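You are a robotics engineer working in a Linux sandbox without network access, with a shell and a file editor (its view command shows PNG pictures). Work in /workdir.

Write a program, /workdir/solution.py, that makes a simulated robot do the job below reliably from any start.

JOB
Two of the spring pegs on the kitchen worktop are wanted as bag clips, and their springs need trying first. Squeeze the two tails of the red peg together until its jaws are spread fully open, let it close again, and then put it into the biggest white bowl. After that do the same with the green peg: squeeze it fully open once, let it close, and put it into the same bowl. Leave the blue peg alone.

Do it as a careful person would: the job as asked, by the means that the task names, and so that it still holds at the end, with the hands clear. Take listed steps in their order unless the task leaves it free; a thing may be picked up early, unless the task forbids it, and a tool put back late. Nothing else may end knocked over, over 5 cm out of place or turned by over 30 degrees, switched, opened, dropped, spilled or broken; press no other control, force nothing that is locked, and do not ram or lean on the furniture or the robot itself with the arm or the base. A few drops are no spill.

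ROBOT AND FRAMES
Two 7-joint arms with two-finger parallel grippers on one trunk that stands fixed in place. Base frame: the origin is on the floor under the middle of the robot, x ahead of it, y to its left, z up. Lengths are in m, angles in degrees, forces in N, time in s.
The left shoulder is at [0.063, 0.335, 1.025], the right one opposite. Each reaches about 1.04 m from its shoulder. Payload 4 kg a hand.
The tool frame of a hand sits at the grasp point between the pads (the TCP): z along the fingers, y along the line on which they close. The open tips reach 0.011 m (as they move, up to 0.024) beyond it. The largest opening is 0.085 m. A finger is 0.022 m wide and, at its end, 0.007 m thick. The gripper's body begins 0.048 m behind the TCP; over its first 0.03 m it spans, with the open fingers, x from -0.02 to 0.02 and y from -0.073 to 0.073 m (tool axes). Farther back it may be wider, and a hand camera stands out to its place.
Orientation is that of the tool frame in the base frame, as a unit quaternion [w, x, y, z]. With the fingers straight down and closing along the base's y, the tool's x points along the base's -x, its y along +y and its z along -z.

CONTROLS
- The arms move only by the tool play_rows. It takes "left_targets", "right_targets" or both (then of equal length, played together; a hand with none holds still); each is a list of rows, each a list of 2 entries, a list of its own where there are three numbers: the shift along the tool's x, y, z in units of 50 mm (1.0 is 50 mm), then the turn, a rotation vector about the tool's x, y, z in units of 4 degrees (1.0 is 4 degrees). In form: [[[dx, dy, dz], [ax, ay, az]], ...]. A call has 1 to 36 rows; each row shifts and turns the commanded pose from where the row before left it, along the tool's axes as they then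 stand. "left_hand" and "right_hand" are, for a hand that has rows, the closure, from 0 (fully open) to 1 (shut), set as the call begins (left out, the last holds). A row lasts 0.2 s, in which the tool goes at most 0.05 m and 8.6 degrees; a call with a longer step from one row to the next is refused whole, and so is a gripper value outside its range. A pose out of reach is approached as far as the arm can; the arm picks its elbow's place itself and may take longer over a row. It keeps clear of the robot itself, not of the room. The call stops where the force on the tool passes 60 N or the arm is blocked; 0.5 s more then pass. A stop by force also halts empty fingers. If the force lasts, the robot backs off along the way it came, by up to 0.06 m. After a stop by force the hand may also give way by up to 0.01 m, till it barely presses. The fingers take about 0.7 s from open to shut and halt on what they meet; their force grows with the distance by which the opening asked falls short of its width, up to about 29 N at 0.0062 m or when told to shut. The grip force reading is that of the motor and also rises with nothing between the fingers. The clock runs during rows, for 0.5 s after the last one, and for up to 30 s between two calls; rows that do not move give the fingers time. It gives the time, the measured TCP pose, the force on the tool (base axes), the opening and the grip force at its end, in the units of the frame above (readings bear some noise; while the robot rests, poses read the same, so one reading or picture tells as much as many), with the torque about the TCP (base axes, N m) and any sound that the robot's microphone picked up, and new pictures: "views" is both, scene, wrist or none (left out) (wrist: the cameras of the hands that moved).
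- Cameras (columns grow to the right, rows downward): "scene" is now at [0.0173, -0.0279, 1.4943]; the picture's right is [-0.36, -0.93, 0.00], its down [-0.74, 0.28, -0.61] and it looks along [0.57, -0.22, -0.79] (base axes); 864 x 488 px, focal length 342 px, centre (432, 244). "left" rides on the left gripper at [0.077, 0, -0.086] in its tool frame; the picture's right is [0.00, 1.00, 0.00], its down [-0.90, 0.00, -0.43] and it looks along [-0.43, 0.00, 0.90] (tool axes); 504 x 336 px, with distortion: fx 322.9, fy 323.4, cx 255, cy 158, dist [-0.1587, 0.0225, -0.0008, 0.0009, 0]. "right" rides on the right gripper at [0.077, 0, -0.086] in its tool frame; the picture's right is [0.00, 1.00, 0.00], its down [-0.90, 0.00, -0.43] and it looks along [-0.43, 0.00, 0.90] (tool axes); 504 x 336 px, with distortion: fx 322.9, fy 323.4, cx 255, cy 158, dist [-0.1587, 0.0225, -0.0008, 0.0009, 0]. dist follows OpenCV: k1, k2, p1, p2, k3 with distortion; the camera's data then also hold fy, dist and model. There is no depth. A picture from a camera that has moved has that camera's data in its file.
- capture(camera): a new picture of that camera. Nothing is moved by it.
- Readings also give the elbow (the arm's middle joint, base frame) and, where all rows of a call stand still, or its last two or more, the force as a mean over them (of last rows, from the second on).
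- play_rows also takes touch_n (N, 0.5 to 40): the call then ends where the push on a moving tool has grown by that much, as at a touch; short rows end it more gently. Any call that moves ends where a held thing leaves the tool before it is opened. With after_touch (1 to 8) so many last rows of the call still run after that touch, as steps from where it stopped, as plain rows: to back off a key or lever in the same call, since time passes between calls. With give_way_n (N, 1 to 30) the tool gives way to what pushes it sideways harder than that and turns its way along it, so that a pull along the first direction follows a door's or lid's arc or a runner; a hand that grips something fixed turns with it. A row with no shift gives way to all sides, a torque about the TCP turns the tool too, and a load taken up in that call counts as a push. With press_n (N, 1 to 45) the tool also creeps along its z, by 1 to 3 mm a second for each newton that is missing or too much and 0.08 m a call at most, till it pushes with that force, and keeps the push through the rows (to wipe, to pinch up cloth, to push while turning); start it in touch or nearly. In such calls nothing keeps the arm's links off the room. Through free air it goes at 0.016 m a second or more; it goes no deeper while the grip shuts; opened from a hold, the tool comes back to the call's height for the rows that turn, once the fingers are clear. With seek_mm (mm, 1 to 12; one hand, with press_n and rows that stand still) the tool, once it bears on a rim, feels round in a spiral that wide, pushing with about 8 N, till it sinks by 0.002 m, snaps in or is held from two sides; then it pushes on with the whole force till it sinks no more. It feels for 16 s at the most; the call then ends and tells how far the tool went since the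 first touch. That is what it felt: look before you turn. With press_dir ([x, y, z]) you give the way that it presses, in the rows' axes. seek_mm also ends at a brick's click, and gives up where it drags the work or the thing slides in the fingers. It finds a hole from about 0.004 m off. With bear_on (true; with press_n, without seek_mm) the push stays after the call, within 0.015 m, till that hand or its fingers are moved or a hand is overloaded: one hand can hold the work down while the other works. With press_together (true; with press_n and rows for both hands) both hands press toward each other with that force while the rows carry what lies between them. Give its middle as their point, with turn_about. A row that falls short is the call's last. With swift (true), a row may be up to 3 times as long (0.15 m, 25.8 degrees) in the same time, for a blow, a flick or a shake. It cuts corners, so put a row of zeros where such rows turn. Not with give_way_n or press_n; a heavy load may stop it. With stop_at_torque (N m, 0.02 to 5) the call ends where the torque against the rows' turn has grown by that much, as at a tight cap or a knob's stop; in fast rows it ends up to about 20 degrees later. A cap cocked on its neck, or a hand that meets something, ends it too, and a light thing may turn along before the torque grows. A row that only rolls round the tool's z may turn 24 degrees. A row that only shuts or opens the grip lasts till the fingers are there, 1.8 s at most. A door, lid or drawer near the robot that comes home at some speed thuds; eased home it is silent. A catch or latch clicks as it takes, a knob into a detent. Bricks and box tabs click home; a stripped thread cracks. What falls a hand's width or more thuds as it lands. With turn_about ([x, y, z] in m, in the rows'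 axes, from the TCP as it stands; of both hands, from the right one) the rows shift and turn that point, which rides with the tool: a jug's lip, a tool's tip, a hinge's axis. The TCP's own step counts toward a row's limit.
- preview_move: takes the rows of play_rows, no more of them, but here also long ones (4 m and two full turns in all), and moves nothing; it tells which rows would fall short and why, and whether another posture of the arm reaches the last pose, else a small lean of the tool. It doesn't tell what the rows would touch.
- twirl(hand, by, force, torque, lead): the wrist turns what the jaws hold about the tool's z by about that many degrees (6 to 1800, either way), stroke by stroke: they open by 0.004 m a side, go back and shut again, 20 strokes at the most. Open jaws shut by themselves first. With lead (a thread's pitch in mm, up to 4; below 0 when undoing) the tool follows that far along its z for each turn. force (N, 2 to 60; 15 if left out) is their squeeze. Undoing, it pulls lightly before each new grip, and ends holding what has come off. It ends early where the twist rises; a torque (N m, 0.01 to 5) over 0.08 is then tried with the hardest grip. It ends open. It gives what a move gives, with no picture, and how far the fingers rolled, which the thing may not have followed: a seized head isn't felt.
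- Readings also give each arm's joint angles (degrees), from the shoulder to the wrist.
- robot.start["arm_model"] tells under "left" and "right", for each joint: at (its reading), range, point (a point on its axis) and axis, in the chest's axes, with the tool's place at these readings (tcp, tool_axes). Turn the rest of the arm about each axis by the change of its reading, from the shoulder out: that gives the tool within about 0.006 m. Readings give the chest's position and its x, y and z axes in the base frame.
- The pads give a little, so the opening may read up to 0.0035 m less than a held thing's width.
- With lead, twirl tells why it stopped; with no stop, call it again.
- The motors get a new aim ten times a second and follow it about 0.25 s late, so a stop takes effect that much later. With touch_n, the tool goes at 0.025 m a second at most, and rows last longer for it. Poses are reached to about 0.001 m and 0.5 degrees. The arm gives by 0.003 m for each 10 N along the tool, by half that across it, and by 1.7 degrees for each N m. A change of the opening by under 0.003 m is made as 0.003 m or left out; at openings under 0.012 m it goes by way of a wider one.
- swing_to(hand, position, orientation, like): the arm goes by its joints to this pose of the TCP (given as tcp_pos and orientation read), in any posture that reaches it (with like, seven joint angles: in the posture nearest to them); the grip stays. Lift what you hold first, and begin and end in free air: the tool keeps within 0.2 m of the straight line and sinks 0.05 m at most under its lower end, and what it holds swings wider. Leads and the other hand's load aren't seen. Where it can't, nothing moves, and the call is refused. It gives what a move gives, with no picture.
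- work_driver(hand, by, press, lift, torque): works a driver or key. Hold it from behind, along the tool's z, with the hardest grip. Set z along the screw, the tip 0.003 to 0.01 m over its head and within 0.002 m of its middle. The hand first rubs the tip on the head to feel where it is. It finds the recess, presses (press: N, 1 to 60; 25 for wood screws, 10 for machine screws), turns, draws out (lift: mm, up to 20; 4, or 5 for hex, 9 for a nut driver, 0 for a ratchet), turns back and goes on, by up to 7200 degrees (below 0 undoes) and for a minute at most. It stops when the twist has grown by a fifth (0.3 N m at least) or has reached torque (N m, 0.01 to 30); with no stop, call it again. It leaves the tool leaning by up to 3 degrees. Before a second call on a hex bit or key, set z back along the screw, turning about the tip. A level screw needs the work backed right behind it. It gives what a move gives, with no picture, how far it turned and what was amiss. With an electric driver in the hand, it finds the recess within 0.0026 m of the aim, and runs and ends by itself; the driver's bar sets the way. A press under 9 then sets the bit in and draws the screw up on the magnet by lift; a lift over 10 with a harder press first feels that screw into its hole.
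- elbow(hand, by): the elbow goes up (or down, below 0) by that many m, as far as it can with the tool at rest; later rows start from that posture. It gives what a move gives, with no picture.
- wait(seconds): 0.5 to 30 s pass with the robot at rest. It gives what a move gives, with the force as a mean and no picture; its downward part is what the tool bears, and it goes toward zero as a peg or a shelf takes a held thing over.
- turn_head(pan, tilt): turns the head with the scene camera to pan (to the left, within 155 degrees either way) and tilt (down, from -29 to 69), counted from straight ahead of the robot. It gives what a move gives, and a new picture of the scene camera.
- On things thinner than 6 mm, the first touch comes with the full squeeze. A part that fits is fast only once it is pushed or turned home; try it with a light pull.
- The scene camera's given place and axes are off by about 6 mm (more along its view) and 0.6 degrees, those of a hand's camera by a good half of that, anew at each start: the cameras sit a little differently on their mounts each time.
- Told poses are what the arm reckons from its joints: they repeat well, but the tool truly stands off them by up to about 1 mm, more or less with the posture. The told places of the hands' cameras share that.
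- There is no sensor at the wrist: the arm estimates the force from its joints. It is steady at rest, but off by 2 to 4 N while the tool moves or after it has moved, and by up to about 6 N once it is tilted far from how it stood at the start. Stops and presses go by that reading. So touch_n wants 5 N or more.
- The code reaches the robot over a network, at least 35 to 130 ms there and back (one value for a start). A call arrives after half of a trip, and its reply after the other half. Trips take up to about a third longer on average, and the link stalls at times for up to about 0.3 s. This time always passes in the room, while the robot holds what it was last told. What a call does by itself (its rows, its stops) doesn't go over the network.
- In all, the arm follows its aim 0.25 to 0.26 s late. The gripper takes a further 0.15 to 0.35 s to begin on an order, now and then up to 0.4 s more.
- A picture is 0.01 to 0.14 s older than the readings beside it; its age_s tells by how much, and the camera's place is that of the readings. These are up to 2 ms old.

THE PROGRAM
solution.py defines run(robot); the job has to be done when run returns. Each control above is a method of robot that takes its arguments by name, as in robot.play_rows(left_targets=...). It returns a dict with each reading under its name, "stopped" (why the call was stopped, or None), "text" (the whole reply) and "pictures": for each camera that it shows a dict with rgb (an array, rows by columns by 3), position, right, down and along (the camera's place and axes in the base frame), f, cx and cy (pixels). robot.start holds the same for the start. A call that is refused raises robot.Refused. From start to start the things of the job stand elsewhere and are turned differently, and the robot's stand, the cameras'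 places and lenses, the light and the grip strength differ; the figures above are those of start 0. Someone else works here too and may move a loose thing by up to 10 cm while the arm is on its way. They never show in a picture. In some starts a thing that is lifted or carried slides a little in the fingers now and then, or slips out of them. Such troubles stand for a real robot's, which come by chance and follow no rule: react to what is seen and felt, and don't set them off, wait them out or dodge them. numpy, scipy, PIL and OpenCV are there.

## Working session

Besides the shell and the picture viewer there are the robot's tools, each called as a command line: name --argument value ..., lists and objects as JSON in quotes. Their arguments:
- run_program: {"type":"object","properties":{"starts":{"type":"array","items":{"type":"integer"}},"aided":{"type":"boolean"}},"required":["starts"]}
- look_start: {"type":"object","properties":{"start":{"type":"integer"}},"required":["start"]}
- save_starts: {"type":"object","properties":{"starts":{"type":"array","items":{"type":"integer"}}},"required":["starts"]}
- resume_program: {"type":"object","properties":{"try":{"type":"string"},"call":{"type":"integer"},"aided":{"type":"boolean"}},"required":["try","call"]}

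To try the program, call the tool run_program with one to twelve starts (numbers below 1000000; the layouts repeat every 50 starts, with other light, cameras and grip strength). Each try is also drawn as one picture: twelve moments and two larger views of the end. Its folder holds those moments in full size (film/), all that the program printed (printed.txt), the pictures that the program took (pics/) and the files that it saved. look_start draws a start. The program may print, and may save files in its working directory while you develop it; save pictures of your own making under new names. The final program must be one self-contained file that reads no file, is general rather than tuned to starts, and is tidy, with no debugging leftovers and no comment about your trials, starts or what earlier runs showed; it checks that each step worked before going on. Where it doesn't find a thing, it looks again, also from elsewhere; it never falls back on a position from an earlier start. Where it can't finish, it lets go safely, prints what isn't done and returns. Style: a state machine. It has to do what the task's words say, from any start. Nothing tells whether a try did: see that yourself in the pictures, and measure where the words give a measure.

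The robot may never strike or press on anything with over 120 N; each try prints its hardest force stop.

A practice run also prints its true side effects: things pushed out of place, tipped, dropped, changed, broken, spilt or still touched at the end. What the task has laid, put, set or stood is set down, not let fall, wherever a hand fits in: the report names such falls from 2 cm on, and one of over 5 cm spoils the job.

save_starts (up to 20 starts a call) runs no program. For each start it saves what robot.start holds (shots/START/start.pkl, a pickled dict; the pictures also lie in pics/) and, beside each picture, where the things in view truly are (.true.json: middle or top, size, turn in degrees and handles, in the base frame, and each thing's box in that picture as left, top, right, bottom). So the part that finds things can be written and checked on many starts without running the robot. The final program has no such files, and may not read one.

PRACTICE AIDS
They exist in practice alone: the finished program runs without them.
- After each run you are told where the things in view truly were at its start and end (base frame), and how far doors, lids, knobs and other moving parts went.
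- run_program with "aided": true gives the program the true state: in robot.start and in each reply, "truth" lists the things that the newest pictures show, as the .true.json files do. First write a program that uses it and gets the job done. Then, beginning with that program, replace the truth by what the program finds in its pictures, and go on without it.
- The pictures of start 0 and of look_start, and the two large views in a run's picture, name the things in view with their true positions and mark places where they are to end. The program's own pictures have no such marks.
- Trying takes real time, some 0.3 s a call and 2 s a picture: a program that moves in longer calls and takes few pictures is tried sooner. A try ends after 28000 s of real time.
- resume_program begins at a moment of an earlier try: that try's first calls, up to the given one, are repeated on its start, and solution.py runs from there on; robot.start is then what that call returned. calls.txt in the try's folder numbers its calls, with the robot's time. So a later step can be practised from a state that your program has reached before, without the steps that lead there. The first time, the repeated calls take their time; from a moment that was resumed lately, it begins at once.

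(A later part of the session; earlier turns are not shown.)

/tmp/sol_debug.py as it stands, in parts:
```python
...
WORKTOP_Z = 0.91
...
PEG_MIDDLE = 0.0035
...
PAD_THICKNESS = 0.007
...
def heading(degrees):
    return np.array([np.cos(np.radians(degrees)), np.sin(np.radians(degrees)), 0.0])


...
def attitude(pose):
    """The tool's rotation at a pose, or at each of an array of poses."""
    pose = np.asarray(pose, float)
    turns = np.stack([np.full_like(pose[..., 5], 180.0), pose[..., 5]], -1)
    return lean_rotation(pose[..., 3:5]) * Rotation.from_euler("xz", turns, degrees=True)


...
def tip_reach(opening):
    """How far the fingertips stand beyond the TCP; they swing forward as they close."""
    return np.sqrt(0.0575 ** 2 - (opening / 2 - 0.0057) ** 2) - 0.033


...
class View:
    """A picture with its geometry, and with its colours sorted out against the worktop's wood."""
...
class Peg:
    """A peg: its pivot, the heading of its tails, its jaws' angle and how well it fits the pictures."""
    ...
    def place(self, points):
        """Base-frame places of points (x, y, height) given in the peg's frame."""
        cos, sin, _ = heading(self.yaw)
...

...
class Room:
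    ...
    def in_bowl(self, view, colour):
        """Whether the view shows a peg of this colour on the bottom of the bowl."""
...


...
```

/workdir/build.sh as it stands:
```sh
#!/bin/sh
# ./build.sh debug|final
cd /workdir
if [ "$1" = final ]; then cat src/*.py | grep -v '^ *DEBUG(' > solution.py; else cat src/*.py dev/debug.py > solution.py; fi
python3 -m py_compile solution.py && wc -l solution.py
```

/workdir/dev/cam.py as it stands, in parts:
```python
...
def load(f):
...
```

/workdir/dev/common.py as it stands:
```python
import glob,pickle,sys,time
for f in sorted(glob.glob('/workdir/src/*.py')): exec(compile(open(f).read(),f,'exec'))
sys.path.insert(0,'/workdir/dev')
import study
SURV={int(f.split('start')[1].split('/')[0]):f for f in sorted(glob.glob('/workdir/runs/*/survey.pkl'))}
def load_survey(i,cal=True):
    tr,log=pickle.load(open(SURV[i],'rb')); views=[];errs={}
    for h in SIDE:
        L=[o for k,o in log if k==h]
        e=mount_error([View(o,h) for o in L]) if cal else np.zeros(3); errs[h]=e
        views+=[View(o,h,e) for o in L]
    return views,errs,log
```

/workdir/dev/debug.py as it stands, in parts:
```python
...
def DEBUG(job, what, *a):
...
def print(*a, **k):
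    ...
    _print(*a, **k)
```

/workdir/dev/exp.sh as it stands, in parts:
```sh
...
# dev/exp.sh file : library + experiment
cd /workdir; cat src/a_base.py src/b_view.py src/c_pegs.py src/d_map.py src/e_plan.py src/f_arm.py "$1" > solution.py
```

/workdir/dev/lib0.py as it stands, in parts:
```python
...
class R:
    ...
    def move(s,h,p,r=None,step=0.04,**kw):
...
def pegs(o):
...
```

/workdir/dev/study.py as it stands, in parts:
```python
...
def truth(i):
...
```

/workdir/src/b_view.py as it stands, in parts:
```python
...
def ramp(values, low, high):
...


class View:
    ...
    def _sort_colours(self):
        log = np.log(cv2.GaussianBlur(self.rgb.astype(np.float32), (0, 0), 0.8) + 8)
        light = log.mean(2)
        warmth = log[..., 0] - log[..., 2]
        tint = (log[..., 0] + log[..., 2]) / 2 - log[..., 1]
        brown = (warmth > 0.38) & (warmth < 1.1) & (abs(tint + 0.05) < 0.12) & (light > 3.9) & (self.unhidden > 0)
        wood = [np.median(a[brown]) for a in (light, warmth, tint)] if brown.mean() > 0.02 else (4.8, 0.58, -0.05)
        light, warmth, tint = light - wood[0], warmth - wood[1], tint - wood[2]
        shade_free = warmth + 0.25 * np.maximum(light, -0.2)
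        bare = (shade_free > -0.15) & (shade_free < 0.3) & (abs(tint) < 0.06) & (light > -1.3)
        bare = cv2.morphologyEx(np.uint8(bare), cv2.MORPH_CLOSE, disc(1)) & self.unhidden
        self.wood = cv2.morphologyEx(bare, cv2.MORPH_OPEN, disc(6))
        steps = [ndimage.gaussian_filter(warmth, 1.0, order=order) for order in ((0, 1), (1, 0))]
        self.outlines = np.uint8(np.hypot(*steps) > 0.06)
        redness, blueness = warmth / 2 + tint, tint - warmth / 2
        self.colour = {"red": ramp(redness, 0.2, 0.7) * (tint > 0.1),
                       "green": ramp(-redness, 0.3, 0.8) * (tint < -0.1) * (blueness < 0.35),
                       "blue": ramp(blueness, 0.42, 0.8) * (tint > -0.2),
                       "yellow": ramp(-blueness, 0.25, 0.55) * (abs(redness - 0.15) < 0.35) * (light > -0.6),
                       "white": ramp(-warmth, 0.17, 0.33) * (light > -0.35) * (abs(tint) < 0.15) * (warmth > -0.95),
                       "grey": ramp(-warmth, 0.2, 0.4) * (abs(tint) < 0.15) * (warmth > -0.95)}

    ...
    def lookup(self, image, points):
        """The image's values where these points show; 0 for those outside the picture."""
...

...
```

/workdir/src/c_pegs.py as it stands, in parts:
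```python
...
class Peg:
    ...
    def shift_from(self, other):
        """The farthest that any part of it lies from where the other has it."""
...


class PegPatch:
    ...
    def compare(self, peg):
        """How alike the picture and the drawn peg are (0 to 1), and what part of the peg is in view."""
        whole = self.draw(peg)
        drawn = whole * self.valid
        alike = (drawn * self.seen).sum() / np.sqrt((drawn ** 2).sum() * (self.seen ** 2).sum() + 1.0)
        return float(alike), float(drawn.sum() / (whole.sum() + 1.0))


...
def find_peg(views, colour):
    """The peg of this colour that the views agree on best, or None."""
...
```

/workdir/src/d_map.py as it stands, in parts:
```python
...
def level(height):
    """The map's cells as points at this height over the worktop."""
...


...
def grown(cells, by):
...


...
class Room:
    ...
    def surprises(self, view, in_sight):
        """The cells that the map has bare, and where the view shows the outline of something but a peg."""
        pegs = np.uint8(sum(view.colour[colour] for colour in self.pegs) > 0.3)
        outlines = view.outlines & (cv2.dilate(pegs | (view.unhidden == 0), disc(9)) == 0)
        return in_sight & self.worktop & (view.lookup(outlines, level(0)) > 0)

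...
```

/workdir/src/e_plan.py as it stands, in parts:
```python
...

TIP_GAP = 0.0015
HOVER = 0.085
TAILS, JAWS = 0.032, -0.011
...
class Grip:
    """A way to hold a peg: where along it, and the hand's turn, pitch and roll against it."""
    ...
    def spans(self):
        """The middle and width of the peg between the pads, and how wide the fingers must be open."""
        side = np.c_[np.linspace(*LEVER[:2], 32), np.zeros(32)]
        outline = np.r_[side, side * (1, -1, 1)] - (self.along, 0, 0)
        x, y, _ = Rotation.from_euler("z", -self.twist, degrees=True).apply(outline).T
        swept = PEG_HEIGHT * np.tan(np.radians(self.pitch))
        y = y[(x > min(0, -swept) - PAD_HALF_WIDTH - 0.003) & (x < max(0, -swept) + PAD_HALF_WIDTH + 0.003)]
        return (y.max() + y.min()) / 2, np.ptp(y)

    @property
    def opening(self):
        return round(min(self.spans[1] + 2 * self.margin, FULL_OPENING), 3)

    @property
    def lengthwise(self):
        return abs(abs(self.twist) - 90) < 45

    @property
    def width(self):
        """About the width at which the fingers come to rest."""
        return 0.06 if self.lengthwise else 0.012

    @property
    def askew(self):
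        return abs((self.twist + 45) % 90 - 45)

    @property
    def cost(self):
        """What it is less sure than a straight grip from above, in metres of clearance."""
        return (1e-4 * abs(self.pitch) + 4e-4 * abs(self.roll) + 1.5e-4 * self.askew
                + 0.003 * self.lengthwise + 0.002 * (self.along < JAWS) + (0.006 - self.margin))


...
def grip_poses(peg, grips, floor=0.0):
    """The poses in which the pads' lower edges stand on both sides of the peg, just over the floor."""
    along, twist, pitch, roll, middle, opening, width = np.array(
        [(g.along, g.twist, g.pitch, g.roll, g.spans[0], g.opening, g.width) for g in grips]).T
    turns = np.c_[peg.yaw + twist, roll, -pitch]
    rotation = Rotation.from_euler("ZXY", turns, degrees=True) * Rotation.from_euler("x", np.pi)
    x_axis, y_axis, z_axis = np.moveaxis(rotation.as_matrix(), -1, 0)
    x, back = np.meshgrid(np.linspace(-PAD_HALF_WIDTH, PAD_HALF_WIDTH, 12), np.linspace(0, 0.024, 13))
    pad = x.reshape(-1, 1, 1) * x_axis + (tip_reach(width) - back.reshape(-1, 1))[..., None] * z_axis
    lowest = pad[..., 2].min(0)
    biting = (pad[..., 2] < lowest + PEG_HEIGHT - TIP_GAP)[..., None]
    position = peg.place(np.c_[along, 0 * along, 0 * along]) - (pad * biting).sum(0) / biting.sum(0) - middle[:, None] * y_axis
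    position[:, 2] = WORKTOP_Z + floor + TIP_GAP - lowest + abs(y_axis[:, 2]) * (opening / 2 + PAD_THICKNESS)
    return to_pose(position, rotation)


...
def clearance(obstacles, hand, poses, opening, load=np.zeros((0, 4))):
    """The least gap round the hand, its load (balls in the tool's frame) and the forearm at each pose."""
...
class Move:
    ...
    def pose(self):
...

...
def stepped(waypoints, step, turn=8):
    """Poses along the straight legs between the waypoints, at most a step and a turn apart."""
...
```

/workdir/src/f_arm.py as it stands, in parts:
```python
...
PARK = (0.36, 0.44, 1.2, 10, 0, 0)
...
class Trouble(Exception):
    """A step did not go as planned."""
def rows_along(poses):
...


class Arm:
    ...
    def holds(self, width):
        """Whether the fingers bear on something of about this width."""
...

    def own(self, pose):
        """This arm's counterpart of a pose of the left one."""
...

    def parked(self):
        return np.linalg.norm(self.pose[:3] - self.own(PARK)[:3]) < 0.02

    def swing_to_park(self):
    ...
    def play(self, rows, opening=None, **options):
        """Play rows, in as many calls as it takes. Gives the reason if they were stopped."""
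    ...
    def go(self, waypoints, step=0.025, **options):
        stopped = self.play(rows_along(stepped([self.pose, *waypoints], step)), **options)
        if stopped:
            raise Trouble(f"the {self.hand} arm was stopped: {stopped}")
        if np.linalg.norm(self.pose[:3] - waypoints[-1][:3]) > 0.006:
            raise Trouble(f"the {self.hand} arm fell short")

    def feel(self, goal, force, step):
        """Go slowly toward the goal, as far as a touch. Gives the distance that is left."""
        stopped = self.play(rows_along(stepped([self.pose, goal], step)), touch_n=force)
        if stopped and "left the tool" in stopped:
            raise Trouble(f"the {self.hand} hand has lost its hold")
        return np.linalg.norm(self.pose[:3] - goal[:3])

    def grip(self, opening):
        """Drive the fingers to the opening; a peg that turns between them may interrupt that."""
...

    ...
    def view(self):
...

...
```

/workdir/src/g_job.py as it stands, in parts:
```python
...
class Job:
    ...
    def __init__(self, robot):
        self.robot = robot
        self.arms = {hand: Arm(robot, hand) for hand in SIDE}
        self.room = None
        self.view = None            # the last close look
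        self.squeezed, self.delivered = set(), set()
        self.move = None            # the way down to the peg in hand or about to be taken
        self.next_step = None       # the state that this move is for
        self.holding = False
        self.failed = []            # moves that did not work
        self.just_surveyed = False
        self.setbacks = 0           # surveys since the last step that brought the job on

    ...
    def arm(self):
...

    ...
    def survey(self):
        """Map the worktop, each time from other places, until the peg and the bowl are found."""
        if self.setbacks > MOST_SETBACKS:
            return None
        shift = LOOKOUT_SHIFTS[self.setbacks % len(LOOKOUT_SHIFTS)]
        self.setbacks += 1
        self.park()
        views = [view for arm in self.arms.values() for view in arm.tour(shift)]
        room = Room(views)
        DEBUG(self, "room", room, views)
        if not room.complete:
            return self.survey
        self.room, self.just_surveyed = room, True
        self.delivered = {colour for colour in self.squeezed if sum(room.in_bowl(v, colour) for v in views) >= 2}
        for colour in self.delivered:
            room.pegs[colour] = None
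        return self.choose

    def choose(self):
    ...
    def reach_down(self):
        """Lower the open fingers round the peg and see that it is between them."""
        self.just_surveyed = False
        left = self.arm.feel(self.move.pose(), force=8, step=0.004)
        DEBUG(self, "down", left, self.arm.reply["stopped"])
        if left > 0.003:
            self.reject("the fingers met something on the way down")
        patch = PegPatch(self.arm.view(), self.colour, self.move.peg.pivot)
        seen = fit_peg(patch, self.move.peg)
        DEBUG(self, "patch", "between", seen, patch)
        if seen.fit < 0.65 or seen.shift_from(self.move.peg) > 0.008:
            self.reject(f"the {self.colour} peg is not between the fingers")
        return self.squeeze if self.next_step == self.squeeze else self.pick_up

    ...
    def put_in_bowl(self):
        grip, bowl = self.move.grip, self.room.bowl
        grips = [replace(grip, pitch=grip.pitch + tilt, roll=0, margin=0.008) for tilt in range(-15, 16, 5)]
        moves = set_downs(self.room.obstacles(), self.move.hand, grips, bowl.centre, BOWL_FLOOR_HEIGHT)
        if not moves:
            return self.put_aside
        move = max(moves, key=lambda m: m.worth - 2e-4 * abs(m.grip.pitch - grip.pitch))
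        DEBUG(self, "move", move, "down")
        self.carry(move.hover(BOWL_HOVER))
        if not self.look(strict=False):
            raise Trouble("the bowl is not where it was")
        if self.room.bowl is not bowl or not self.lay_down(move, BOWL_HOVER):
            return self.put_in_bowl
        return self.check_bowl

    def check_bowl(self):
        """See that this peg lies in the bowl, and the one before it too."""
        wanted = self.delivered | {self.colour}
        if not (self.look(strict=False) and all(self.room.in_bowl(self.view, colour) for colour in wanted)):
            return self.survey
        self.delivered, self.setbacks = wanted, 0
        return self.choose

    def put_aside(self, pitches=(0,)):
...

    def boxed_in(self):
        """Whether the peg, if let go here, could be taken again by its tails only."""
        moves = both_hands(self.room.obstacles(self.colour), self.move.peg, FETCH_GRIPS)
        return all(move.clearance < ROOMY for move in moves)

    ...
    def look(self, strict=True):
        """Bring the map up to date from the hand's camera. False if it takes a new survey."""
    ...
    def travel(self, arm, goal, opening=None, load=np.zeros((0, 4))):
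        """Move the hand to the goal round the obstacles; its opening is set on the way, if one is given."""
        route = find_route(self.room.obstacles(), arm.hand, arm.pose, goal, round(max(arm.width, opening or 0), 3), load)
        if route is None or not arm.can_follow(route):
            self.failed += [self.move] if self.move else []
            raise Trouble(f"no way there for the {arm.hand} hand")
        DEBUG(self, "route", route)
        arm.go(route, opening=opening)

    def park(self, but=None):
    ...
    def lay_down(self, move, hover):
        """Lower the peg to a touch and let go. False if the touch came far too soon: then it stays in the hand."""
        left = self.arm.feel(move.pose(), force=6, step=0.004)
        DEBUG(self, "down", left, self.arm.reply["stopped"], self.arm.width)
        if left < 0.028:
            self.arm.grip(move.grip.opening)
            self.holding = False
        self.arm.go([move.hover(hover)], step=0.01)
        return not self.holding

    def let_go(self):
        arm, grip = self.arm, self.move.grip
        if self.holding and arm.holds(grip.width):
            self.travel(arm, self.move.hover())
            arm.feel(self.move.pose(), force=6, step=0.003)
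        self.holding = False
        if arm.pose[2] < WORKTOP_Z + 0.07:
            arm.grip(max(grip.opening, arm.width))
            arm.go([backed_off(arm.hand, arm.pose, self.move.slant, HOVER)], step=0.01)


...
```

View /tmp/m.png

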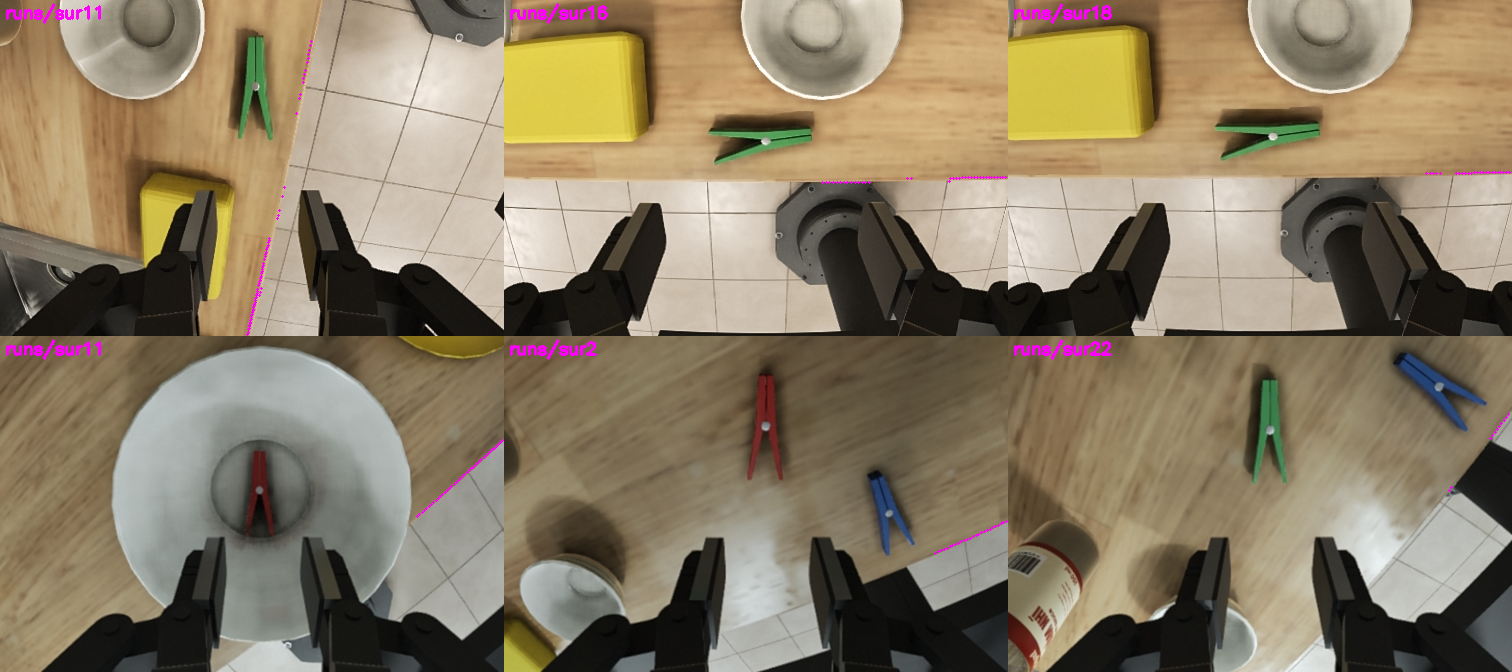

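```bash
cd /workdir && cat > dev/ed.py <<'EOF'
def sub(path, old, new):
    path='/workdir/'+path
    s=open(path).read(); assert s.count(old)==1, (path, s.count(old), old); open(path,'w').write(s.replace(old,new,1))
EOF
python3 - <<'EOF'
exec(open('/workdir/dev/ed.py').read())
P='src/d_map.py'
sub(P,'''        return in_sight & self.worktop & (view.lookup(outlines, level(0)) > 0)''',
'''        return in_sight & ~grown(~self.worktop, 0.02) & (view.lookup(outlines, level(0)) > 0)''')
P='src/b_view.py'
sub(P,'''        self.colour = {"red": ramp(redness, 0.2, 0.7) * (tint > 0.1),
                       "green": ramp(-redness, 0.3, 0.8) * (tint < -0.1) * (blueness < 0.35),
''','''        pink = ramp(tint, 0.09, 0.2) * (warmth > -0.45) * (light > -0.15)
        pale_green = ramp(-tint, 0.09, 0.2) * (warmth < -0.25) * (light > -0.15)
        self.colour = {"red": np.maximum(ramp(redness, 0.2, 0.7) * (tint > 0.1), pink),
                       "green": np.maximum(ramp(-redness, 0.3, 0.8) * (tint < -0.1), pale_green) * (blueness < 0.35),
''')
P='src/e_plan.py'
sub(P,'TIP_GAP = 0.0015\n','TIP_GAP = 0.0003\n')
sub(P,'''    @property
    def askew(self):
        return abs((self.twist + 45) % 90 - 45)

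    @property
    def cost(self):
        """What it is less sure than a straight grip from above, in metres of clearance."""
        return (1e-4 * abs(self.pitch) + 4e-4 * abs(self.roll) + 1.5e-4 * self.askew
                + 0.003 * self.lengthwise + 0.002 * (self.along < JAWS) + (0.006 - self.margin))
''','''    @property
    def askew(self):
        return (self.twist + 45) % 90 - 45

    @property
    def across(self):
        """A steep pad's corner would pass between the tails, so it is aimed at one of them."""
        return np.copysign(0.005, self.askew) if self.lengthwise and abs(self.pitch) > 20 else 0.0

    @property
    def cost(self):
        """What it is less sure than a straight grip from above, in metres of clearance."""
        toward_tails = self.pitch * np.cos(np.radians(self.twist))
        shallow = self.along < 0 and toward_tails > 15
        return (1e-4 * abs(self.pitch) + 7e-4 * abs(self.roll) + 1.5e-4 * abs(self.askew) + (0.006 - self.margin)
                + 0.003 * self.lengthwise + 0.003 * (shallow or bool(self.across)) + 0.002 * (self.along < JAWS))
''')
sub(P,'''    along, twist, pitch, roll, middle, opening, width = np.array(
        [(g.along, g.twist, g.pitch, g.roll, g.spans[0], g.opening, g.width) for g in grips]).T
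''','''    along, across, twist, pitch, roll, middle, opening, width = np.array(
        [(g.along, g.across, g.twist, g.pitch, g.roll, g.spans[0], g.opening, g.width) for g in grips]).T
''')
sub(P,'''    position = peg.place(np.c_[along, 0 * along, 0 * along]) - (pad * biting).sum(0) / biting.sum(0) - middle[:, None] * y_axis
    position[:, 2] = WORKTOP_Z + floor + TIP_GAP - lowest + abs(y_axis[:, 2]) * (opening / 2 + PAD_THICKNESS)
''','''    position = peg.place(np.c_[along, across, 0 * along]) - (pad * biting).sum(0) / biting.sum(0)
    position -= (middle + across * np.sin(np.radians(twist + 90)) * -1)[:, None] * y_axis
    dip = np.max([abs(y_axis[:, 2]) * (w / 2 + PAD_THICKNESS) - z_axis[:, 2] * (tip_reach(w) - tip_reach(width))
                  for w in (opening, width)], 0)
    position[:, 2] = WORKTOP_Z + floor + TIP_GAP - lowest + dip
''')
EOF
cat > dev/t10.py <<'EOF'
exec(open('/workdir/dev/common.py').read())
peg=Peg(np.array([0.6,0.0]),20.)
for g in (Grip(PEG_MIDDLE,98,40),Grip(PEG_MIDDLE,82,40),Grip(PEG_MIDDLE,-82,-40),Grip(PEG_MIDDLE,90,40),Grip(PEG_MIDDLE,105,10),Grip(TAILS,150,50),Grip(TAILS,30,0),Grip(TAILS,-180,15,6),Grip(JAWS,0,20)):
    p=grip_poses(peg,[g])[0]; R=attitude(p)
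    pts=peg.place(np.array([(-.0275,0,.009),(.0345,.011,.009),(.0345,-.011,.009)]))
    print(g.along,g.twist,g.pitch,g.opening,g.across,(R.inv().apply(pts-p[:3])*1e3).round(1).tolist(), round(tip_reach(g.width)*1e3,1))
EOF
python3 dev/t10.py
```

```text
0.0035 98 40 0.076 0.005 [[-4.8, -31.2, 12.9], [-3.1, 31.8, 14.4], [-19.8, 28.7, 0.4]] 19.1
0.0035 82 40 0.076 -0.005 [[-3.9, -31.2, 13.8], [11.1, 28.7, 26.3], [-5.6, 31.8, 12.3]] 19.1
0.0035 -82 -40 0.076 0.005 [[4.8, 31.2, 12.9], [3.1, -31.8, 14.4], [19.8, -28.7, 0.4]] 19.1
0.0035 90 40 0.074 0.005 [[-8.2, -31.0, 10.1], [0.3, 31.0, 17.2], [-16.6, 31.0, 3.1]] 19.1
0.0035 105 10 0.076 0.0 [[7.5, -30.8, 13.5], [2.2, 31.9, 12.6], [-18.8, 26.2, 8.9]] 19.1
0.032 150 50 0.04 0.0 [[27.9, -26.5, 57.3], [-3.1, 14.0, 20.4], [-10.2, -5.1, 12.0]] 24.5
0.032 30 0 0.04 0.0 [[-51.5, -26.5, 15.8], [7.7, -5.1, 15.8], [-3.3, 14.0, 15.8]] 24.5
0.032 -180 15 0.034 0.0 [[56.3, -0.1, 35.0], [-3.3, 10.8, 17.8], [-3.9, -11.1, 20.0]] 24.5
-0.011 0 20 0.027 0.0 [[-16.7, 0.0, 13.2], [41.6, -11.0, 34.4], [41.6, 11.0, 34.4]] 24.5
```

```bash
cd /workdir && python3 - <<'EOF'
exec(open('/workdir/dev/ed.py').read())
P='src/e_plan.py'
sub(P,'''    position -= (middle + across * np.sin(np.radians(twist + 90)) * -1)[:, None] * y_axis
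''','''    position -= middle[:, None] * y_axis
''')
P='src/f_arm.py'
sub(P,'''        if np.linalg.norm(self.pose[:3] - waypoints[-1][:3]) > 0.006:
            raise Trouble(f"the {self.hand} arm fell short")

    def feel(self, goal, force, step):
        """Go slowly toward the goal, as far as a touch. Gives the distance that is left."""
        stopped = self.play(rows_along(stepped([self.pose, goal], step)), touch_n=force)
        if stopped and "left the tool" in stopped:
            raise Trouble(f"the {self.hand} hand has lost its hold")
        return np.linalg.norm(self.pose[:3] - goal[:3])
''','''        if self.distance_to(waypoints[-1]) > 0.02:
            raise Trouble(f"the {self.hand} arm fell short")

    def legs(self, waypoints, step):
        """The steps of a way in two legs, so that the last three can start from a new reading."""
        poses = stepped([self.pose, *waypoints], step)[1:]
        return [poses[:-3], poses[-3:]] if len(poses) > 6 else [poses]

    def feel(self, goal, force):
        """Go slowly toward the goal, as far as a touch. Gives the distance that is left."""
        for leg in self.legs([goal], 0.004):
            if self.play(rows_along(stepped([self.pose, leg[-1]], 0.004)), touch_n=force):
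                break
        return self.distance_to(goal)
''')
sub(P,'''    def parked(self):
        return np.linalg.norm(self.pose[:3] - self.own(PARK)[:3]) < 0.02
''','''    def distance_to(self, pose):
        return np.linalg.norm(self.pose[:3] - pose[:3])

    def parked(self):
        return self.distance_to(self.own(PARK)) < 0.025
''')
P='src/g_job.py'
sub(P,'''        arm.go(route, opening=opening)
''','''        for leg in arm.legs(route, 0.025):
            arm.go(leg, step=0.03, opening=opening)
''')
sub(P,'''self.arm.feel(self.move.pose(), force=8, step=0.004)''','''self.arm.feel(self.move.pose(), force=8)''')
sub(P,'''arm.feel(self.move.pose(), force=6, step=0.003)''','''arm.feel(self.move.pose(), force=6)''')
sub(P,'''self.arm.feel(move.pose(), force=6, step=0.004)''','''self.arm.feel(move.pose(), force=6)''')
sub(P,'''        if left < 0.028:
''','''        if left < 0.028 or not self.arm.holds(move.grip.width):
''')
sub(P,'seen.fit < 0.65','seen.fit < 0.55')
sub(P,'''        self.delivered = {colour for colour in self.squeezed if sum(room.in_bowl(v, colour) for v in views) >= 2}
        for colour in self.delivered:
            room.pegs[colour] = None
        return self.choose
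''','''        for colour in self.squeezed:
            if sum(room.in_bowl(view, colour) for view in views) >= 2:
                self.delivered.add(colour)
                room.pegs[colour] = None
            elif room.pegs[colour]:
                self.delivered.discard(colour)
        return self.choose
''')
sub(P,'''        """See that this peg lies in the bowl, and the one before it too."""
        wanted = self.delivered | {self.colour}
        if not (self.look(strict=False) and all(self.room.in_bowl(self.view, colour) for colour in wanted)):
            return self.survey
        self.delivered, self.setbacks = wanted, 0
        return self.choose
''','''        """See that this peg lies in the bowl, and the one before it too."""
        if not (self.look(strict=False) and self.room.in_bowl(self.view, self.colour)):
            return self.survey
        self.delivered.add(self.colour)
        self.setbacks = 0
        return self.choose if all(self.room.in_bowl(self.view, colour) for colour in self.delivered) else self.survey
''')
sub(P,'''        move = max(moves, key=lambda m: m.worth - 2e-4 * abs(m.grip.pitch - grip.pitch))
        DEBUG(self, "move", move, "down")
''','''        move = max(moves, key=lambda m: m.worth - 2e-4 * abs(m.grip.pitch - grip.pitch) - 0.002 * self.covers(m.peg))
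        DEBUG(self, "move", move, "down")
''')
sub(P,'''            return self.put_in_bowl
        return self.check_bowl
''','''            return self.put_in_bowl
        self.laid[self.colour] = move.peg
        return self.check_bowl
''')
sub(P,'''    def boxed_in(self):''','''    def covers(self, peg):
        """Whether a peg laid like this would lie along the other one in the bowl, and hide it."""
        return any(abs(heading(peg.yaw - other.yaw)[1]) < 0.6 for other in self.laid.values())

    def boxed_in(self):''')
sub(P,'''        self.move = None            # the way''','''        self.laid = {}              # how the pegs were laid in the bowl
        self.move = None            # the way''')
EOF
cat > dev/t11.py <<'EOF'
exec(open('/workdir/dev/common.py').read())
import json
def viewfile(f, width, err=(0,0,0)):
    j=json.load(open(f+'.json')); j['rgb']=cv2.imread(f+'.png')[...,::-1].copy()
    A=np.array([j['right'],j['down'],j['along']]); a=np.array([-0.43,0,0.903]); a/=np.linalg.norm(a)
    R=A.T@np.array([[0,1,0],[-a[2],0,a[0]],a]); p=np.array(j['position'])-R@[0.077,0,-0.086]
    h=f.split('_')[-1]; x,y,z,w=Rotation.from_matrix(R).as_quat()
    return View({'pictures':{h:j},h+'_tcp_pos':p,h+'_orientation':[w,x,y,z],h+'_width':width},h,err)
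if __name__=='__main__':
    out=[]
    for f,w in (('runs/014_start5/pics/055_right',.027),('runs/014_start5/pics/103_left',.033),('runs/014_start5/pics/149_right',.076),('runs/014_start5/pics/066_left',.085),('runs/014_start4/pics/008_left',.085),('runs/014_start7/pics/019_right',.085)):
        v=viewfile(f,w); m=np.uint8(np.dstack([v.colour[c] for c in('blue','green','red')])*255)
        out.append(np.vstack([v.rgb[...,::-1],m]))
    cv2.imwrite('/tmp/m.png',np.vstack([np.hstack(out[:3]),np.hstack(out[3:])]))
EOF
python3 dev/t11.py
```

```text
(no output)
```

View /tmp/m.png

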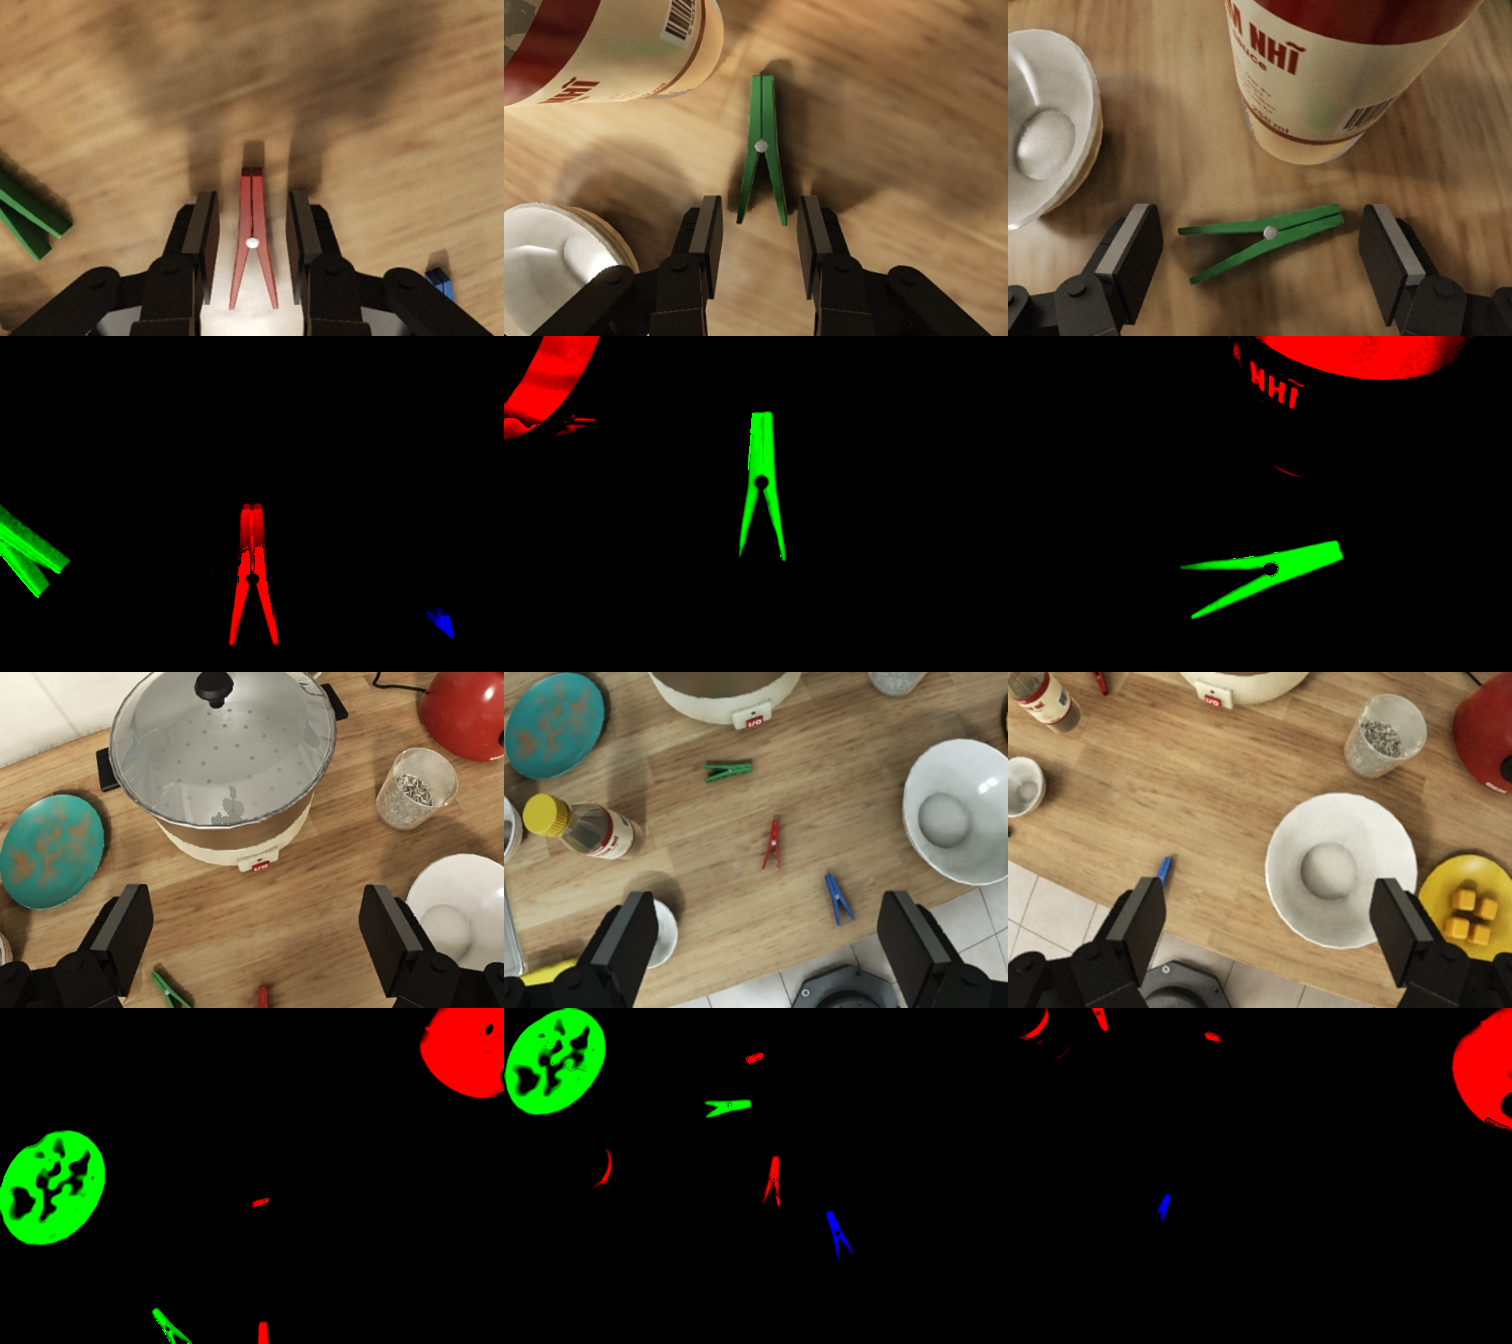

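```bash
cd /workdir && cat > dev/t12.py <<'EOF'
exec(open('/workdir/dev/common.py').read())
def feats(v):
    log = np.log(cv2.GaussianBlur(v.rgb.astype(np.float32), (0, 0), 0.8) + 8)
    light = log.mean(2); warmth = log[..., 0] - log[..., 2]; tint = (log[..., 0] + log[..., 2]) / 2 - log[..., 1]
    brown = (warmth > 0.38) & (warmth < 1.1) & (abs(tint + 0.05) < 0.12) & (light > 3.9) & (v.unhidden > 0)
    w=[np.median(a[brown]) for a in (light,warmth,tint)]
    warmth=warmth-w[1]; tint=tint-w[2]
    return warmth/2+tint, tint-warmth/2
for i in sorted(SURV):
    views,errs,log=load_survey(i); tr=study.truth(i)
    g=Peg(*tr['green']); pts=g.place(np.array([(x,y,.01) for x in(-.022,-.016,-.01) for y in(-.002,.002)]))
    pl=np.array([(.9+tr['off'][0]+.06*np.cos(a),.25+tr['off'][1]+.06*np.sin(a),.925) for a in np.linspace(0,6.2,30)])
    A=[];B=[]
    for v in views:
        r,b=feats(v)
        for P,L in((pts,A),(pl,B)):
            ok=v.lookup(v.colour['green']*v.unhidden,P)>.9
            L+=list(zip(v.lookup(r,P)[ok],v.lookup(b,P)[ok]))
    A=np.array(A);B=np.array(B)
    print(i,'peg red',np.percentile(A[:,0],[5,50,95]).round(2),'blue',np.percentile(A[:,1],[5,50,95]).round(2),'| plate red',np.percentile(B[:,0],[5,50,95]).round(2),'blue',np.percentile(B[:,1],[5,50,95]).round(2))
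EOF
python3 dev/t12.py
```

```text
0 peg red [-0.9  -0.82 -0.45] blue [-0.3  -0.23 -0.13] | plate red [-1.13 -0.92 -0.71] blue [0.22 0.24 0.27]
1 peg red [-0.93 -0.83 -0.76] blue [-0.3  -0.26 -0.18] | plate red [-1.19 -0.96 -0.7 ] blue [0.22 0.25 0.28]
4 peg red [-0.97 -0.85 -0.77] blue [-0.3  -0.25 -0.19] | plate red [-1.17 -0.96 -0.73] blue [0.22 0.26 0.27]
5 peg red [-0.91 -0.83 -0.76] blue [-0.34 -0.29 -0.18] | plate red [-1.13 -0.92 -0.65] blue [0.21 0.25 0.27]
6 peg red [-0.91 -0.84 -0.78] blue [-0.28 -0.23 -0.18] | plate red [-1.18 -0.97 -0.65] blue [0.22 0.26 0.28]
7 peg red [-0.94 -0.84 -0.73] blue [-0.32 -0.24 -0.17] | plate red [-1.14 -0.92 -0.62] blue [0.21 0.25 0.27]
10 peg red [-0.94 -0.86 -0.74] blue [-0.31 -0.24 -0.15] | plate red [-1.13 -0.91 -0.64] blue [0.22 0.25 0.27]
12 peg red [-0.9  -0.82 -0.77] blue [-0.28 -0.25 -0.2 ] | plate red [-1.15 -0.94 -0.67] blue [0.22 0.25 0.27]
15 peg red [-0.96 -0.88 -0.76] blue [-0.33 -0.27 -0.22] | plate red [-1.16 -0.98 -0.63] blue [0.21 0.25 0.27]
16 peg red [-0.91 -0.81 -0.76] blue [-0.3  -0.24 -0.2 ] | plate red [-1.12 -0.95 -0.79] blue [0.22 0.24 0.26]
19 peg red [-0.94 -0.87 -0.8 ] blue [-0.33 -0.28 -0.22] | plate red [-1.18 -0.95 -0.69] blue [0.22 0.25 0.28]
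```

```bash
cd /workdir && python3 - <<'EOF'
exec(open('/workdir/dev/ed.py').read())
sub('src/b_view.py','(blueness < 0.35)','(blueness < 0.15)')
sub('src/c_pegs.py','''        drawn = whole * self.valid
        alike = (drawn * self.seen).sum() / np.sqrt((drawn ** 2).sum() * (self.seen ** 2).sum() + 1.0)
''','''        drawn, nearby = whole * self.valid, self.seen * (cv2.blur(whole, (25, 25)) > 1e-3)
        alike = (drawn * nearby).sum() / np.sqrt((drawn ** 2).sum() * (nearby ** 2).sum() + 1.0)
''')
EOF
cat > dev/t13.py <<'EOF'
exec(open('/workdir/dev/common.py').read())
for i in sorted(SURV):
    views,errs,log=load_survey(i); tr=study.truth(i); t=time.time(); o=[]
    for c in('red','green','blue'):
        p=find_peg(views,c); o.append(f"{c} {'-' if p is None else '%.1f %.1fmm %s'%(p.fit,p.shift_from(Peg(*tr[c]))*1e3,p.on_back*'BACK')}")
    print(i,o,round(time.time()-t,1))
EOF
python3 dev/t13.py; ./build.sh debug
```

```text
0 ['red 9.8 3.7mm ', 'green 5.2 3.1mm ', 'blue 4.5 2.5mm '] 2.4
1 ['red 6.1 1.2mm ', 'green 7.0 0.8mm ', 'blue 6.2 1.0mm '] 2.7
4 ['red 9.4 2.1mm ', 'green 8.6 2.5mm ', 'blue 8.0 1.8mm '] 2.7
5 ['red 7.4 1.3mm ', 'green 5.9 2.2mm ', 'blue 5.7 1.0mm '] 2.4
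6 ['red 10.7 0.4mm ', 'green 7.0 1.2mm ', 'blue 7.5 0.3mm '] 2.9
7 ['red 6.1 1.6mm ', 'green 2.8 1.7mm ', 'blue 5.6 1.1mm '] 2.0
10 ['red 5.1 2.3mm ', 'green 6.1 1.4mm ', 'blue 4.1 1.7mm '] 2.2
12 ['red 9.2 0.5mm ', 'green 5.9 1.5mm ', 'blue 5.8 0.1mm '] 2.6
15 ['red 6.9 1.7mm ', 'green 5.5 1.9mm ', 'blue 5.5 0.6mm '] 2.1
16 ['red 10.0 1.9mm ', 'green 6.6 1.1mm ', 'blue 6.0 0.4mm '] 2.9
19 ['red 7.8 2.5mm ', 'green 6.3 1.7mm ', 'blue 5.2 0.7mm '] 2.4
1343 solution.py
```

run_program --starts '[1,10,12,15]'

```text
start 1: the program ran to its end; ended at 207 s after 107 calls; force stops 0; side effects: none; picture: runs/017_start1/film.png
truly, at the start (base frame, m): first peg lever middle [0.569, -0.056, 0.915], turned to -0.0 degrees (shut 0.0, open 24.0); clothes peg middle [0.567, -0.067, 0.915], turned -178.0 degrees; noodle bowl middle [0.651, -0.217, 0.946], turned -73.0 degrees; fifth peg lever middle [0.654, 0.082, 0.915], turned to -0.0 degrees (shut 0.0, open 24.0); clothes peg middle [0.654, 0.071, 0.915], turned -166.0 degrees; clothes peg middle [0.589, -0.036, 0.915], turned 180.0 degrees; fourth peg lever middle [0.591, -0.025, 0.915], turned to -0.0 degrees (shut 0.0, open 24.0); dipping dish middle [0.63, 0.2, 0.927], turned 180.0 degrees; dish sponge middle [0.595, 0.35, 0.925]; dipping sauce bottle lid middle [0.75, 0.2, 1.073], turned -90.0 degrees
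truly, at the end (base frame, m): first peg lever middle [0.655, -0.214, 0.919], turned to -0.0 degrees (shut 0.0, open 24.0); noodle bowl middle [0.651, -0.217, 0.946], turned -73.0 degrees; fifth peg lever middle [0.652, -0.213, 0.93], turned to -0.0 degrees (shut 0.0, open 24.0); clothes peg middle [0.65, -0.223, 0.93], turned 179.0 degrees; dish sponge middle [0.595, 0.35, 0.925]; green scouring sponge middle [0.595, 0.53, 0.922]; mango cube middle [0.662, -0.414, 0.925], turned -171.0 degrees; mango cube middle [0.663, -0.449, 0.925], turned -176.0 degrees; mango plate middle [0.68, -0.43, 0.919], turned 171.0 degrees; mango cube middle [0.699, -0.449, 0.925], turned 180.0 degrees; mango cube middle [0.7, -0.412, 0.925], turned -169.0 degrees
truly, parts that move: first peg lever turns from 0 (shut) to 24 (open) degrees: -0 at the start, -0 to 24 on the way, -0 at the end; fifth peg lever turns from 0 (shut) to 24 (open) degrees: -0 at the start, -0 to 24 on the way, -0 at the end; fourth peg lever turns from 0 (shut) to 24 (open) degrees: -0 at the start, -0 to -0 on the way, -0 at the end; steamer switch slides from 0 (shut) to 2 (open) mm: -0 at the start, -0 to -0 on the way, -0 at the end; blender speed dial turns from 0 (shut) to 120 (open) degrees: 0 at the start, 0 to 0 on the way, 0 at the end; blender drive turns from 0 (shut) to 180 (open) degrees: -0 at the start, -0 to -0 on the way, -0 at the end

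start 10: the program ran to its end; ended at 207 s after 107 calls; force stops 0; side effects: none; picture: runs/017_start10/film.png
truly, at the start (base frame, m): first peg lever middle [0.624, 0.113, 0.915], turned to -0.0 degrees (shut 0.0, open 24.0); clothes peg middle [0.613, 0.112, 0.915], turned 108.0 degrees; noodle bowl middle [0.539, -0.11, 0.946], turned 90.0 degrees; fifth peg lever middle [0.669, 0.095, 0.915], turned to -0.0 degrees (shut 0.0, open 24.0); clothes peg middle [0.658, 0.097, 0.915], turned 90.0 degrees; clothes peg middle [0.539, 0.064, 0.915], turned 180.0 degrees; fourth peg lever middle [0.541, 0.075, 0.915], turned to -0.0 degrees (shut 0.0, open 24.0); mango cube middle [0.612, -0.313, 0.925], turned -171.0 degrees; dipping dish middle [0.58, 0.3, 0.927], turned 180.0 degrees; dipping sauce bottle lid middle [0.7, 0.3, 1.073], turned -90.0 degrees; mango cube middle [0.613, -0.348, 0.925], turned -176.0 degrees; mango cube middle [0.65, -0.312, 0.925], turned -169.0 degrees; mango plate middle [0.63, -0.33, 0.919], turned 171.0 degrees; mango cube middle [0.649, -0.349, 0.925], turned 180.0 degrees
truly, at the end (base frame, m): first peg lever middle [0.544, -0.109, 0.919], turned to -0.0 degrees (shut 0.0, open 24.0); clothes peg middle [0.534, -0.113, 0.919], turned 119.0 degrees; noodle bowl middle [0.539, -0.11, 0.946], turned 90.0 degrees; fifth peg lever middle [0.541, -0.116, 0.93], turned to -0.0 degrees (shut 0.0, open 24.0); clothes peg middle [0.534, -0.109, 0.93], turned 59.0 degrees; dish sponge middle [0.545, 0.45, 0.925]; dipping dish middle [0.58, 0.3, 0.927], turned 180.0 degrees; green scouring sponge middle [0.545, 0.63, 0.922]; mango cube middle [0.613, -0.348, 0.925], turned -176.0 degrees; dipping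 sauce bottle lid middle [0.7, 0.3, 1.073], turned -90.0 degrees; mango cube middle [0.612, -0.313, 0.925], turned -171.0 degrees; mango plate middle [0.63, -0.33, 0.919], turned 171.0 degrees; mango cube middle [0.649, -0.349, 0.925], turned 180.0 degrees; mango cube middle [0.65, -0.312, 0.925], turned -169.0 degrees; dipping sauce bottle middle [0.7, 0.3, 0.994], turned -90.0 degrees
truly, parts that move: first peg lever turns from 0 (shut) to 24 (open) degrees: -0 at the start, -0 to 24 on the way, -0 at the end; fifth peg lever turns from 0 (shut) to 24 (open) degrees: -0 at the start, -0 to 24 on the way, -0 at the end; fourth peg lever turns from 0 (shut) to 24 (open) degrees: -0 at the start, -0 to -0 on the way, -0 at the end; steamer switch slides from 0 (shut) to 2 (open) mm: -0 at the start, -0 to -0 on the way, -0 at the end; blender speed dial turns from 0 (shut) to 120 (open) degrees: 0 at the start, 0 to 0 on the way, 0 at the end; blender drive turns from 0 (shut) to 180 (open) degrees: -0 at the start, -0 to -0 on the way, -0 at the end
Trouble: the red peg is not between the fingers

start 12: the program ran to its end; ended at 198 s after 101 calls; force stops 0; side effects: none; picture: runs/017_start12/film.png
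truly, at the start (base frame, m): first peg lever middle [0.701, 0.016, 0.915], turned to -0.0 degrees (shut 0.0, open 24.0); clothes peg middle [0.703, 0.005, 0.915], turned -163.0 degrees; noodle bowl middle [0.69, -0.12, 0.946], turned 171.0 degrees; fifth peg lever middle [0.613, 0.059, 0.915], turned to -0.0 degrees (shut 0.0, open 24.0); clothes peg middle [0.617, 0.069, 0.915], turned -8.0 degrees; fourth peg lever middle [0.591, 0.025, 0.915], turned to -0.0 degrees (shut 0.0, open 24.0); clothes peg middle [0.589, 0.014, 0.915], turned 180.0 degrees; dipping dish middle [0.63, 0.25, 0.927], turned 180.0 degrees; dish sponge middle [0.595, 0.4, 0.925]
truly, at the end (base frame, m): first peg lever middle [0.687, -0.122, 0.919], turned to -0.0 degrees (shut 0.0, open 24.0); clothes peg middle [0.696, -0.118, 0.919], turned -60.0 degrees; noodle bowl middle [0.69, -0.12, 0.946], turned 171.0 degrees; fifth peg lever middle [0.696, -0.121, 0.93], turned to -0.0 degrees (shut 0.0, open 24.0); clothes peg middle [0.688, -0.114, 0.93], turned 61.0 degrees; dish sponge middle [0.595, 0.4, 0.925]; green scouring sponge middle [0.595, 0.58, 0.922]; mango cube middle [0.663, -0.399, 0.925], turned -176.0 degrees; mango cube middle [0.662, -0.364, 0.925], turned -171.0 degrees; dipping dish middle [0.63, 0.25, 0.927], turned 180.0 degrees; mango plate middle [0.68, -0.38, 0.919], turned 171.0 degrees; mango cube middle [0.699, -0.399, 0.925], turned 180.0 degrees; mango cube middle [0.7, -0.362, 0.925], turned -169.0 degrees
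truly, parts that move: first peg lever turns from 0 (shut) to 24 (open) degrees: -0 at the start, -0 to 24 on the way, -0 at the end; fifth peg lever turns from 0 (shut) to 24 (open) degrees: -0 at the start, -0 to 24 on the way, -0 at the end; fourth peg lever turns from 0 (shut) to 24 (open) degrees: -0 at the start, -0 to -0 on the way, -0 at the end; steamer switch slides from 0 (shut) to 2 (open) mm: -0 at the start, -0 to -0 on the way, -0 at the end; blender speed dial turns from 0 (shut) to 120 (open) degrees: 0 at the start, 0 to 0 on the way, 0 at the end; blender drive turns from 0 (shut) to 180 (open) degrees: -0 at the start, -0 to -0 on the way, -0 at the end

start 15: the program ran to its end; ended at 248 s after 123 calls; force stops 0; side effects: none; picture: runs/017_start15/film.png
truly, at the start (base frame, m): first peg lever middle [0.562, 0.022, 0.915], turned to -0.0 degrees (shut 0.0, open 24.0); clothes peg middle [0.564, 0.011, 0.915], turned -160.0 degrees; noodle bowl middle [0.611, -0.198, 0.946], turned -173.0 degrees; fifth peg lever middle [0.698, 0.158, 0.915], turned to -0.0 degrees (shut 0.0, open 24.0); clothes peg middle [0.696, 0.148, 0.915], turned 175.0 degrees; clothes peg middle [0.539, -0.036, 0.915], turned 180.0 degrees; fourth peg lever middle [0.541, -0.025, 0.915], turned to -0.0 degrees (shut 0.0, open 24.0); dipping dish middle [0.58, 0.2, 0.927], turned 180.0 degrees; dipping sauce bottle lid middle [0.7, 0.2, 1.073], turned -90.0 degrees; dish sponge middle [0.545, 0.35, 0.925]; dipping sauce bottle middle [0.7, 0.2, 0.994], turned -90.0 degrees
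truly, at the end (base frame, m): first peg lever middle [0.609, -0.193, 0.919], turned to -0.0 degrees (shut 0.0, open 24.0); clothes peg middle [0.617, -0.199, 0.919], turned -120.0 degrees; noodle bowl middle [0.611, -0.198, 0.946], turned -173.0 degrees; fifth peg lever middle [0.617, -0.196, 0.93], turned to -0.0 degrees (shut 0.0, open 24.0); clothes peg middle [0.607, -0.199, 0.93], turned 120.0 degrees; dish sponge middle [0.545, 0.35, 0.925]; green scouring sponge middle [0.545, 0.53, 0.922]; mango cube middle [0.613, -0.448, 0.925], turned -176.0 degrees; mango cube middle [0.612, -0.413, 0.925], turned -171.0 degrees; mango plate middle [0.63, -0.43, 0.919], turned 171.0 degrees; mango cube middle [0.649, -0.449, 0.925], turned 180.0 degrees; mango cube middle [0.65, -0.412, 0.925], turned -169.0 degrees; dipping dish middle [0.58, 0.2, 0.927], turned 180.0 degrees; dipping sauce bottle lid middle [0.7, 0.2, 1.073], turned -90.0 degrees
truly, parts that move: first peg lever turns from 0 (shut) to 24 (open) degrees: -0 at the start, -0 to 24 on the way, -0 at the end; fifth peg lever turns from 0 (shut) to 24 (open) degrees: -0 at the start, -0 to 24 on the way, -0 at the end; fourth peg lever turns from 0 (shut) to 24 (open) degrees: -0 at the start, -0 to -0 on the way, -0 at the end; steamer switch slides from 0 (shut) to 2 (open) mm: -0 at the start, -0 to -0 on the way, -0 at the end; blender speed dial turns from 0 (shut) to 120 (open) degrees: 0 at the start, 0 to 0 on the way, 0 at the end; blender drive turns from 0 (shut) to 180 (open) degrees: -0 at the start, -0 to -0 on the way, -0 at the end
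```

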